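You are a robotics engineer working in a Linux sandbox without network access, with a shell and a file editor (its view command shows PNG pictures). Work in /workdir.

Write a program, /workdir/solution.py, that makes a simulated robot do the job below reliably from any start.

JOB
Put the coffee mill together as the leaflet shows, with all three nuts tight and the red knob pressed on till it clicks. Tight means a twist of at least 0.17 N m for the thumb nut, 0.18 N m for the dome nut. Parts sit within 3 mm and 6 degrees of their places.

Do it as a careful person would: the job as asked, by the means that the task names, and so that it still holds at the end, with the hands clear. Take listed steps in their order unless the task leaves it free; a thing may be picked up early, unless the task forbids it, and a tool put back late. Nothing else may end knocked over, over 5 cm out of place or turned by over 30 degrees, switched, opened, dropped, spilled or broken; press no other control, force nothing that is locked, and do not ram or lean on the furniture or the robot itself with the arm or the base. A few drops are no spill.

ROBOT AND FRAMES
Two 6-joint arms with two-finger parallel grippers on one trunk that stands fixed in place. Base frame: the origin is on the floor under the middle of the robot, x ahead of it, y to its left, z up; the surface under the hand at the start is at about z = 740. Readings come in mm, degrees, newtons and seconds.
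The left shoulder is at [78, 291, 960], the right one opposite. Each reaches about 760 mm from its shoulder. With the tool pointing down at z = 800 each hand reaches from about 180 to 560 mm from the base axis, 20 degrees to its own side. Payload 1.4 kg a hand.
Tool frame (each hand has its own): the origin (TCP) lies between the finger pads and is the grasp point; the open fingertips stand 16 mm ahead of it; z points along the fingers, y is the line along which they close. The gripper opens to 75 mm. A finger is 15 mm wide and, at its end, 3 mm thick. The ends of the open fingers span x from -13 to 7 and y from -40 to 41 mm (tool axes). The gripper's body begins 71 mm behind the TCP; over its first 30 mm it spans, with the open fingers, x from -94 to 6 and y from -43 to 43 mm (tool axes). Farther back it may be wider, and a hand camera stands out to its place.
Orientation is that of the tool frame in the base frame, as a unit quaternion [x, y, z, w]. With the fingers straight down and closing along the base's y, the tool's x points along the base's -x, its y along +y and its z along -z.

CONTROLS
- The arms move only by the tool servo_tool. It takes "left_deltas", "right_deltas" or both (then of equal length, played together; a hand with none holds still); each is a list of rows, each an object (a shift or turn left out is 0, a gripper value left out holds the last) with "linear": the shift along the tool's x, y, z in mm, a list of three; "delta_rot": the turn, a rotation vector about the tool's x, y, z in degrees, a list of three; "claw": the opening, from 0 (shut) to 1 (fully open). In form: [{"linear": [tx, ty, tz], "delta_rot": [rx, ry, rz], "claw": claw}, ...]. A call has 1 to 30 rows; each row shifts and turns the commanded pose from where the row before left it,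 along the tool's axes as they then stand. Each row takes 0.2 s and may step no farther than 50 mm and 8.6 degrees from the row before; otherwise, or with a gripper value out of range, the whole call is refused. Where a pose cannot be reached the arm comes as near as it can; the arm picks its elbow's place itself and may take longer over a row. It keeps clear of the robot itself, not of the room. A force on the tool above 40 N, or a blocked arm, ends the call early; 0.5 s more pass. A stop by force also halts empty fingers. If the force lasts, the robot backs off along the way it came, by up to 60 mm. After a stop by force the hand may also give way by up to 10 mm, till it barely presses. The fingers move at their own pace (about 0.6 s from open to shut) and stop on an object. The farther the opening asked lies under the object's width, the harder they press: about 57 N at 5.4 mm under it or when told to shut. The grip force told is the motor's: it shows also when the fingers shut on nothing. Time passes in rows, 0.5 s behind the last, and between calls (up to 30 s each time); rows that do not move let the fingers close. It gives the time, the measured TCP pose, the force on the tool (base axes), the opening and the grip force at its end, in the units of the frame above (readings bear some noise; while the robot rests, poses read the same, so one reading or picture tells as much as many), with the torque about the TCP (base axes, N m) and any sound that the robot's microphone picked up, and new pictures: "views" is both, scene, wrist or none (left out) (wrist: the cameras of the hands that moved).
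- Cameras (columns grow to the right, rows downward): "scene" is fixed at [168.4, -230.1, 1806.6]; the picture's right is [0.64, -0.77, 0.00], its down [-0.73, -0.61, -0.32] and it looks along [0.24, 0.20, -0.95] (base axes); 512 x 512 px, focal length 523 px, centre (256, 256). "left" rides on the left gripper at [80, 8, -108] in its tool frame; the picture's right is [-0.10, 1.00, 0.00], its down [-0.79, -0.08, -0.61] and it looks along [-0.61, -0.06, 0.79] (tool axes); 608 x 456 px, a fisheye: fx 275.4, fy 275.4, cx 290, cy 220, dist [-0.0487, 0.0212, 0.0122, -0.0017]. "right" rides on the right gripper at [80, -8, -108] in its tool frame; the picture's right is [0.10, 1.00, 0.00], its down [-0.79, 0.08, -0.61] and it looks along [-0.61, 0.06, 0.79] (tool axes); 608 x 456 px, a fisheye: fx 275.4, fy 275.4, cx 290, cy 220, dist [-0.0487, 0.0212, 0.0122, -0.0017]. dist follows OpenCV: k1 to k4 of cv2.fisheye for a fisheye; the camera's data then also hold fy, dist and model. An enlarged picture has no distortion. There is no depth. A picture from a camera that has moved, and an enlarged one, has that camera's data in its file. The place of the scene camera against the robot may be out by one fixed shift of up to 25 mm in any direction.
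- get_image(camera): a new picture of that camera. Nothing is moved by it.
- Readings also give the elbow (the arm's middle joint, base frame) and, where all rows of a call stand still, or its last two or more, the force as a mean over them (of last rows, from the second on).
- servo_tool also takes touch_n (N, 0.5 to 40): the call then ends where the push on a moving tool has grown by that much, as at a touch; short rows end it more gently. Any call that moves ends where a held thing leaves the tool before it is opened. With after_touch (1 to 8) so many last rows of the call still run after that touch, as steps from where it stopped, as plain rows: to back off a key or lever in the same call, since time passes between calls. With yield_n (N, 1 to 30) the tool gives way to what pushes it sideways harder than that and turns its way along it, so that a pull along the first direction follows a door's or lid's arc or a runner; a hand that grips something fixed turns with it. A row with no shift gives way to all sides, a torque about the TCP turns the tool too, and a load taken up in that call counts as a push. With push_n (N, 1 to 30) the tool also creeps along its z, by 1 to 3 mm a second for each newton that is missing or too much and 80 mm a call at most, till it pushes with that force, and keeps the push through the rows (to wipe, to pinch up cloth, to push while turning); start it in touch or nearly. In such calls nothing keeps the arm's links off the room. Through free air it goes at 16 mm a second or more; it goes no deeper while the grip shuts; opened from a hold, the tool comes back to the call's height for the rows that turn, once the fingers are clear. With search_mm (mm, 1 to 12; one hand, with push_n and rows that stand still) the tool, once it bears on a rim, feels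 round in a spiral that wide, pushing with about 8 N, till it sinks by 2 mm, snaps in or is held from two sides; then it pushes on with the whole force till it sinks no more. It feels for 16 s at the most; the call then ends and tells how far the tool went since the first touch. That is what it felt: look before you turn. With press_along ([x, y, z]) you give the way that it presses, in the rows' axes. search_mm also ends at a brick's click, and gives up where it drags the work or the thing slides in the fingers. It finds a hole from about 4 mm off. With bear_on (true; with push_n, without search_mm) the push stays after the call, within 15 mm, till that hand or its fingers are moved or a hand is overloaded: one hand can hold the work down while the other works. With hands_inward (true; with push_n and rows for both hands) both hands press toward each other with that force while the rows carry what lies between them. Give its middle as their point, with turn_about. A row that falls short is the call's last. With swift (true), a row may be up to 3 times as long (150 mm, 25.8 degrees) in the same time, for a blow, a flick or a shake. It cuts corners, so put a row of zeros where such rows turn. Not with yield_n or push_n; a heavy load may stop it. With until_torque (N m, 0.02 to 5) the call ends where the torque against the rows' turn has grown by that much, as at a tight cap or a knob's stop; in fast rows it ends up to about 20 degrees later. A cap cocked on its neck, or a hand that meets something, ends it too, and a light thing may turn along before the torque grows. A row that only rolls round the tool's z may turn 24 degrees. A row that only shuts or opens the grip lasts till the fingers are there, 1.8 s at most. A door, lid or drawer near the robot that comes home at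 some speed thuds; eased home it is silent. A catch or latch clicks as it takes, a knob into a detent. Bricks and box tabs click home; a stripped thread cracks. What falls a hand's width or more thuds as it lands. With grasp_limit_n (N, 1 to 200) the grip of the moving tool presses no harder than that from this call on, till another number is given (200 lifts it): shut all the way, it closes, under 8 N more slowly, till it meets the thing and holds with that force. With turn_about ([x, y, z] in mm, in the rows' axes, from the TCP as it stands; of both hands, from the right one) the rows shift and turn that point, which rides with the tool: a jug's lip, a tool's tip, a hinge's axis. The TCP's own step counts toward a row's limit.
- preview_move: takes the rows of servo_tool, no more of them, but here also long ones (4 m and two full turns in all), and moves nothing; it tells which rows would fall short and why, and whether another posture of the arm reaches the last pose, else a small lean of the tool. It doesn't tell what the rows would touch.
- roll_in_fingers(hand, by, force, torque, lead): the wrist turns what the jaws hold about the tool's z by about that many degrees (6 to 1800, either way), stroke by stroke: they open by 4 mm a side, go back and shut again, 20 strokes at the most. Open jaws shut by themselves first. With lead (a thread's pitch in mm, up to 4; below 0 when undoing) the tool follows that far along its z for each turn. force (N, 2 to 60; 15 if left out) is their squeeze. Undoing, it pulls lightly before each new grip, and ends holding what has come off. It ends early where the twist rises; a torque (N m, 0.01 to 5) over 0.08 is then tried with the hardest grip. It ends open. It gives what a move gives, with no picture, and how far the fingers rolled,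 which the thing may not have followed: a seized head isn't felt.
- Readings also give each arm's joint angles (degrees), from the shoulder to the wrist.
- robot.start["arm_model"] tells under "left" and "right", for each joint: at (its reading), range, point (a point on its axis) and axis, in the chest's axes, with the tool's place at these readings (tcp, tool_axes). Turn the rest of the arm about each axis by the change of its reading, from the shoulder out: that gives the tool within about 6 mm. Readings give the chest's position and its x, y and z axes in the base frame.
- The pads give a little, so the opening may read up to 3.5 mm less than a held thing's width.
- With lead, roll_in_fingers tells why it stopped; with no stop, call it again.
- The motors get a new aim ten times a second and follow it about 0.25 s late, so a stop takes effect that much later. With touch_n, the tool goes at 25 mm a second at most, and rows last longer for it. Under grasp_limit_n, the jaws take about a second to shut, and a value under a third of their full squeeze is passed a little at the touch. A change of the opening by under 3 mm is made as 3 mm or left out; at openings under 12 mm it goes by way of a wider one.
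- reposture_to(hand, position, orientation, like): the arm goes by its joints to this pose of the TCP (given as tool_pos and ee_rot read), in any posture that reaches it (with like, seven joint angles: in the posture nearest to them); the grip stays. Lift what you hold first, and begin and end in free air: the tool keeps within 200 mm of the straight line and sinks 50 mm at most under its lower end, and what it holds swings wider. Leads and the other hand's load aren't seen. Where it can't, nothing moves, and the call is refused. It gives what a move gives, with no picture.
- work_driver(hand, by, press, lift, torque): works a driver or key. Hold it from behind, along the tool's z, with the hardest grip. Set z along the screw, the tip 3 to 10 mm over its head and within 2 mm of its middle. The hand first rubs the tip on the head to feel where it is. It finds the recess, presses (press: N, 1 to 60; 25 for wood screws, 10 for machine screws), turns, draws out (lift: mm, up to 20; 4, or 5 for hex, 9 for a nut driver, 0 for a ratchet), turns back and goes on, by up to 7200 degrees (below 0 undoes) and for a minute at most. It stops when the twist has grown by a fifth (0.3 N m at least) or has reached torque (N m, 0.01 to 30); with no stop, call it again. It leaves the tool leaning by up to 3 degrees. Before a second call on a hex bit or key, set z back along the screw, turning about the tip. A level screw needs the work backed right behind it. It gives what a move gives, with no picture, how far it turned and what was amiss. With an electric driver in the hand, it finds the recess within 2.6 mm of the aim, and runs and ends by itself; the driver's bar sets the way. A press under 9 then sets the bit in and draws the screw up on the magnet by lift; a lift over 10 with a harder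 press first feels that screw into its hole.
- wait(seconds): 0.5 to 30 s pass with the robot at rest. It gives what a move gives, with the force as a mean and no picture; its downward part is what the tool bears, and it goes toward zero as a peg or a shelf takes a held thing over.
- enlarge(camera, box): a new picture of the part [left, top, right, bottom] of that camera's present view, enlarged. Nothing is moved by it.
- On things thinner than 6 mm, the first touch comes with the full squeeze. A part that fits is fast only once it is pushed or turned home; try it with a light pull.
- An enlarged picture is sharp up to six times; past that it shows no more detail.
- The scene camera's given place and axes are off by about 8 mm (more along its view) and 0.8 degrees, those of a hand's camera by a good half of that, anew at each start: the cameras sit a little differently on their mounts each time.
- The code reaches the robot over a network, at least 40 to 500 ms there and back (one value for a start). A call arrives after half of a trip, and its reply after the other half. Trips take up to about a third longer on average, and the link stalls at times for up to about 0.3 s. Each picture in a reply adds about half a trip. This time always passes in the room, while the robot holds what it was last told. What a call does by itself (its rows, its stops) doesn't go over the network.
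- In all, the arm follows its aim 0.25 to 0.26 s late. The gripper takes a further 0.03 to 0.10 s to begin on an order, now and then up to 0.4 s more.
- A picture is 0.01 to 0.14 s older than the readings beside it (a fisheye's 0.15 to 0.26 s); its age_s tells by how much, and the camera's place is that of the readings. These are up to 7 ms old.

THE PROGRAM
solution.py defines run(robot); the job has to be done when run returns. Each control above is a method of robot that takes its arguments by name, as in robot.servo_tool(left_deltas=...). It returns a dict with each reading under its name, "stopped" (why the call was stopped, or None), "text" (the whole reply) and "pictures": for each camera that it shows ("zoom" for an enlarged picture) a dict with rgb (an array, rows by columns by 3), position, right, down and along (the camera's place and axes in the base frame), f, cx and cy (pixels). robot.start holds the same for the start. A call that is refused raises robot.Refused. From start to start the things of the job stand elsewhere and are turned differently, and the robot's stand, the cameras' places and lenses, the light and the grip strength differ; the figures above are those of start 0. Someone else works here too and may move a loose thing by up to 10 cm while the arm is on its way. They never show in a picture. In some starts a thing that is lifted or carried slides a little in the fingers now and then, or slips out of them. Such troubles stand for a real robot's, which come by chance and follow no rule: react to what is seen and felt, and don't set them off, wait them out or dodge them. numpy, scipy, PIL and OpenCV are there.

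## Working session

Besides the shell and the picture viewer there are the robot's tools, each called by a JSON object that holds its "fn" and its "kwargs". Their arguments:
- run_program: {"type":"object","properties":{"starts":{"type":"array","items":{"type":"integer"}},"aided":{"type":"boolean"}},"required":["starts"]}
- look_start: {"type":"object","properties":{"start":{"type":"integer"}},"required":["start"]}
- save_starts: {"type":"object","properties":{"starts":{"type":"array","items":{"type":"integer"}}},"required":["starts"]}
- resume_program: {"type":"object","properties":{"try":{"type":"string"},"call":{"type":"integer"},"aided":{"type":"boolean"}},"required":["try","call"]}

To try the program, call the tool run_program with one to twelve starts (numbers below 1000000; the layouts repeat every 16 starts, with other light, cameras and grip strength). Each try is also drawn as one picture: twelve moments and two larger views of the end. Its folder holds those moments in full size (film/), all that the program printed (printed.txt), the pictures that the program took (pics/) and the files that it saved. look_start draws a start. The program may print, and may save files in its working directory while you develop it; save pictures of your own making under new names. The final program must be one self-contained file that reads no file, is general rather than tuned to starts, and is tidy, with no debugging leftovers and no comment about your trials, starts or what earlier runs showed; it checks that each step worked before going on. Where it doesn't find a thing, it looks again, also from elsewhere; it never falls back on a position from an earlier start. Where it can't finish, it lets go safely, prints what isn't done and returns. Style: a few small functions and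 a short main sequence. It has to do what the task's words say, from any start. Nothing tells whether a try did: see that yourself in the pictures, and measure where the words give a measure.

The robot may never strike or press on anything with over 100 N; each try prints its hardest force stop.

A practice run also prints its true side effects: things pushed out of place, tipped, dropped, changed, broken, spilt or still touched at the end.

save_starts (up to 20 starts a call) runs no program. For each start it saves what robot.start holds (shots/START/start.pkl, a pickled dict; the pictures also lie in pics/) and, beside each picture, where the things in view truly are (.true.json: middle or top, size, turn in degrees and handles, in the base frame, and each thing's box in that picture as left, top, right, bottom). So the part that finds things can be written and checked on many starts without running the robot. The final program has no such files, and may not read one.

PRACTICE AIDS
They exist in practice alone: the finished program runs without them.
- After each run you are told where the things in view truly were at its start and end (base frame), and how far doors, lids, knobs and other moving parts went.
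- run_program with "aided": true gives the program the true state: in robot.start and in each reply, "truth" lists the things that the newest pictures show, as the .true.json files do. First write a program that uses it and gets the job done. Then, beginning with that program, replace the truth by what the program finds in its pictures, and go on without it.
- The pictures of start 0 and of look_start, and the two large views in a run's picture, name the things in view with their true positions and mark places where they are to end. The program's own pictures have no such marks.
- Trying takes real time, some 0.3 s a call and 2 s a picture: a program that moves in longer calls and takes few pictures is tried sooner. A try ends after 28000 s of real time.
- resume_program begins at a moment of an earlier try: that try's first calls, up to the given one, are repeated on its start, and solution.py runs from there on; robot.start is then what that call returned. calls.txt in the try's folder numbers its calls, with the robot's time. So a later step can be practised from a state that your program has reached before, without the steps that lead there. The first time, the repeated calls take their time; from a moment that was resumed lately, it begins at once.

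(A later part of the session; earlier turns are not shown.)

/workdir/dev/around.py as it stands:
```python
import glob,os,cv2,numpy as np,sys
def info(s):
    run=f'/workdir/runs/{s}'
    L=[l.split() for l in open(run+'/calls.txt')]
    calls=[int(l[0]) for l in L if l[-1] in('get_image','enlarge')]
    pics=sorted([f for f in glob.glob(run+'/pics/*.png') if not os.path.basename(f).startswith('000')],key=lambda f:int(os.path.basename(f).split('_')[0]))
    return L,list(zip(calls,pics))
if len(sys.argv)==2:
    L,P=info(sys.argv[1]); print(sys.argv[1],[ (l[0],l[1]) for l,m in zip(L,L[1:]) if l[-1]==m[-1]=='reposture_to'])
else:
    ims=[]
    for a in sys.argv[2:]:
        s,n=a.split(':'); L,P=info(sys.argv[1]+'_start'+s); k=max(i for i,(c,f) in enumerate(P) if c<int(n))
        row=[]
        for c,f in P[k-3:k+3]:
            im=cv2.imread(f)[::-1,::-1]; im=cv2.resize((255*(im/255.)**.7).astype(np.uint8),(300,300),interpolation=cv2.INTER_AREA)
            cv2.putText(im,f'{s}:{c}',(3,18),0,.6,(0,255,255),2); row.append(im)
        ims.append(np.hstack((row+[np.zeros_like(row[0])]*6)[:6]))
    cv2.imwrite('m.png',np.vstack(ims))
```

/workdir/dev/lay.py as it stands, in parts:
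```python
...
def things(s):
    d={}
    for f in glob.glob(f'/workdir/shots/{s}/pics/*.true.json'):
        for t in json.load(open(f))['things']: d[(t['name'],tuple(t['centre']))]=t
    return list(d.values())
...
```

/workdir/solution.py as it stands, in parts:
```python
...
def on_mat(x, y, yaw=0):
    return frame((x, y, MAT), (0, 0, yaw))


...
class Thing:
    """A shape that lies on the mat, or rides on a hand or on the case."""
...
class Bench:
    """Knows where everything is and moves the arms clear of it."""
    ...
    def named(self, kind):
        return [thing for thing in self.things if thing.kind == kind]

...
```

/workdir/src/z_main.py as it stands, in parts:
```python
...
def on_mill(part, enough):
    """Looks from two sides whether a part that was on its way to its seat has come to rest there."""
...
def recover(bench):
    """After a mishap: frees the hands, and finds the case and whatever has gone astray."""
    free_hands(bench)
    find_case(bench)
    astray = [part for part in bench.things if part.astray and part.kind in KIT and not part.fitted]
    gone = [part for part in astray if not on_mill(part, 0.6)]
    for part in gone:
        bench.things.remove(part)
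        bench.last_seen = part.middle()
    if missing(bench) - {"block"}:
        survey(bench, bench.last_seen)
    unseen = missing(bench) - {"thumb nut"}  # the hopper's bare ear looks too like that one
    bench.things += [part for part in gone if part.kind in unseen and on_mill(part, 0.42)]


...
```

```bash
cd /workdir/dev && python around.py 043_start107 && python - <<'E'
import glob,os,cv2,numpy as np,sys
sys.argv=['x']
def pics(s):
    run=f'/workdir/runs/043_start{s}'
    L=[l.split() for l in open(run+'/calls.txt')]
    calls=[int(l[0]) for l in L if l[-1] in('get_image','enlarge')]
    P=sorted([f for f in glob.glob(run+'/pics/*.png') if not os.path.basename(f).startswith('000')],key=lambda f:int(os.path.basename(f).split('_')[0]))
    return L,list(zip(calls,P))
def tile(f,t,n=250):
    im=cv2.resize((255*(cv2.imread(f)[::-1,::-1]/255.)**.7).astype(np.uint8),(n,n),interpolation=cv2.INTER_AREA); cv2.putText(im,t,(3,18),0,.6,(0,255,255),2); return im
rows=[np.hstack([tile(pics(s)[1][-2][1],str(s)) for s in (96,104,107,97,102,103)])]
L,P=pics(107); last=[int(l[0]) for l,m in zip(L,L[1:]) if l[-1]==m[-1]=='reposture_to'][-1]
k=max(i for i,(c,f) in enumerate(P) if c<last); sel=P[k-3:k+9]
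rows+=[np.hstack([tile(f,f'107:{c}') for c,f in sel[j:j+6]]) for j in (0,6)]
cv2.imwrite('m.png',np.vstack(rows))
E
sed -n 100,135p ../src/j_fitting.py; cmp ../solution.py ../solution_043.py
```

```text
043_start107 [('847', '1679.1')]
        see_mill(self.bench, view, self.part)
        if self.base.kind in ("spindle", "crank"):
            see_spindle(self.bench, view)

    def see(self, view, span, enough=0.6):
        """Finds the part on its way to the seat, within a span of where it was."""
        part, bench, miss = self.part, self.bench, self.miss()
        self.find(view)
        aside = 2 if part.kind == "knob" else 0.7
        turns = 0.7 if part.kind == "drawer" else (2, 2, 5)
        holds = hinged(part.shape, (0, 0, 0), within((aside, aside, 3), turns, self.axis))
        others, was = bench.solids([part]), np.clip(miss[2], 0, self.clear)
        heights = np.arange(max(0, was - span), min(was + span, self.clear), 2)
        guesses = [self.pose(height, yaw=miss[5]) for height in heights]
        if part.kind == "crank":
            turned = [guess @ turn(z=by) for guess, by in product(guesses, range(-10, 11, 2))]
            guesses = likeliest(view, part.shape, [pose for guess in turned for pose in drooping(guess)], 12, others)
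        if part.kind == "drawer":
            guesses = [pose for height in heights for pose in sagging(self.pose(height), height)]
        pose, found = best(fit([view], part.shape, guess, holds, 1.5, others) for guess in guesses)
        if found < 0.6 and part.kind != "drawer":
            pose, found = best([(pose, found), seek(view, part.shape, guesses, 3, holds, others, 3)])
        log("mounted", part, view, pose, found, others, untwist(inv(self.pose()) @ pose))
        if found < enough:
            raise Lost(part, "is not on the mill")
        part.put(pose, self.base if part.kind == "knob" else bench.case)
        if part.kind in ("spindle", "hopper") and self.reached():
            stance = level(part.local) if part.kind == "hopper" else part.local
            part.local = above(stance, self.local[2, 3] - stance[2, 3])

    def watch(self, span, enough=0.6, aside=0):
        """Takes a camera to the seat and looks for the part there."""
        place = apply(self.pose(), self.part.centre * (self.part.kind != "drawer"))
        self.see(self.bench.watch(place, 95, self.bench.carried(self.bench.case), aside), span, enough)
```

View /workdir/dev/m.png

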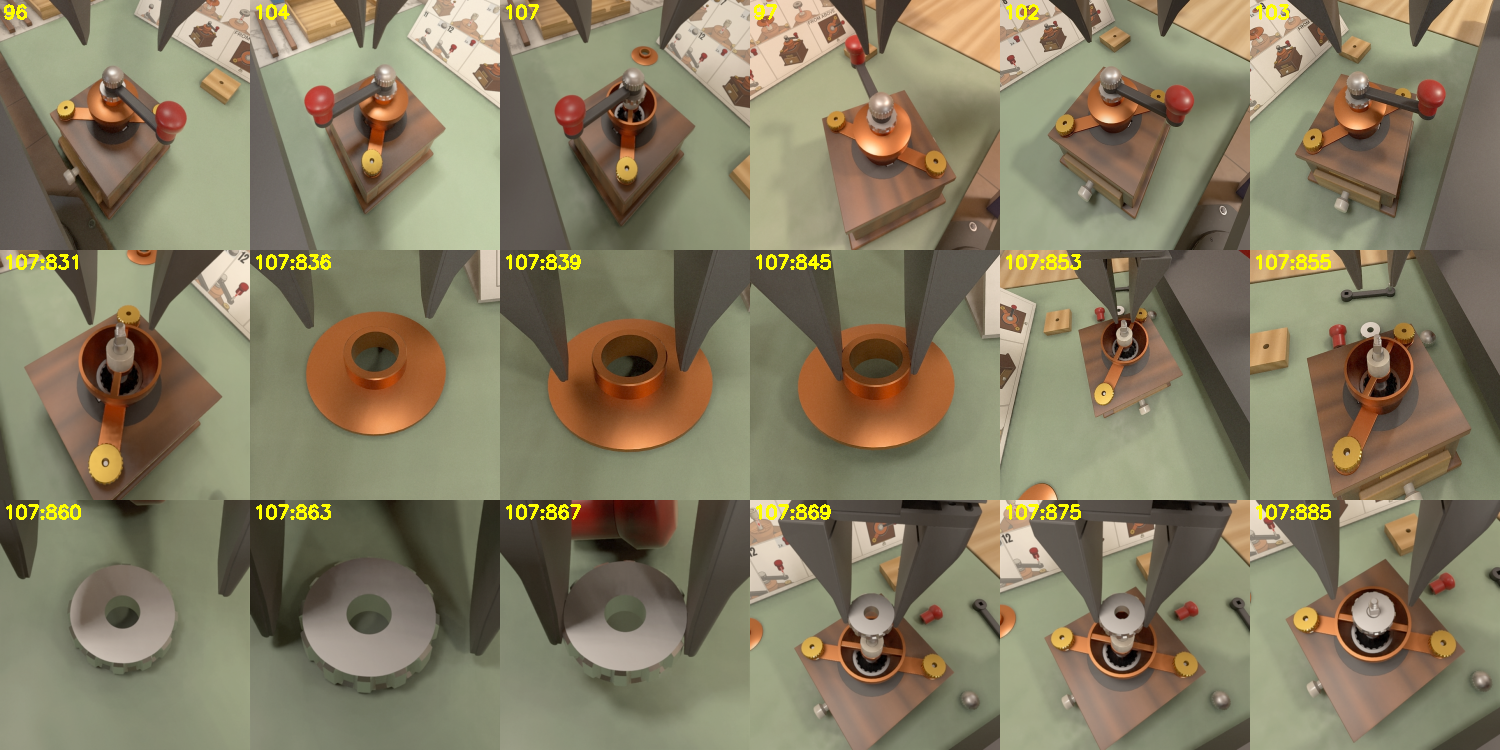

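```bash
cd /workdir && sed -n '/^def missing/,/^$/p;/^def survey/,/^$/p' solution.py && python - <<'E'
f='src/z_main.py'; s=open(f).read()
a='''    gone = [part for part in astray if not on_mill(part, 0.6)]
'''
b='''    gone = [part for part in astray if part.kind == "lid" or not on_mill(part, 0.6)]  # the hopper's rim resembles it
'''
assert s.count(a)==1; open(f,'w').write(s.replace(a,b))
E
python dev/build.py x && diff solution_043.py solution.py; awk 'length>120' solution.py | wc -l; timeout 30 python - <<'E'
import solution as s, numpy as np, types
s.free_hands=s.find_case=lambda b:None
for on_mat_too in (True,False):
    lid=s.Thing('lid',s.on_mat(400,100)); lid.astray=True; order=[]
    b=s.Bench([],s.on_mat(290,-50)); b.things+=[s.Thing(k,s.on_mat(500,0)) for k in s.KIT if k!='lid']+[lid]
    def survey(bench,*a):
        order.append('mat')
        if on_mat_too: bench.things.append(s.Thing('lid',s.on_mat(449,135)))
    s.survey=survey; s.on_mill=lambda p,e: order.append('mill') or True
    s.recover(b); print(on_mat_too,order,[t is lid for t in b.named('lid')])
E
```

```text
def missing(bench):
    return {kind for kind in LOOKS if len(bench.named(kind)) < max(1, KIT.count(kind))}

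def survey(bench, near=None):
    """Looks over the whole mat, and finds the parts that are not known or not where they were."""
    views = []
    for arm, post in product(bench.arms, POSTS):
        bench.travel(arm, lookout(arm, *post))
        views.append(arm.look())
    votes = bare_votes(bench, views)
    bare = votes > 0
    if bench.bounds is None:
        note_surroundings(bench, views, bare)
    for part in bench.loose():
        if bare[cells(part.skin())].mean() > 0.7:
            bench.things.remove(part)

2517c2517
<     gone = [part for part in astray if not on_mill(part, 0.6)]
---
>     gone = [part for part in astray if part.kind == "lid" or not on_mill(part, 0.6)]  # the hopper's rim resembles it
0
True ['mat'] [False]
False ['mat', 'mill'] [True]
```

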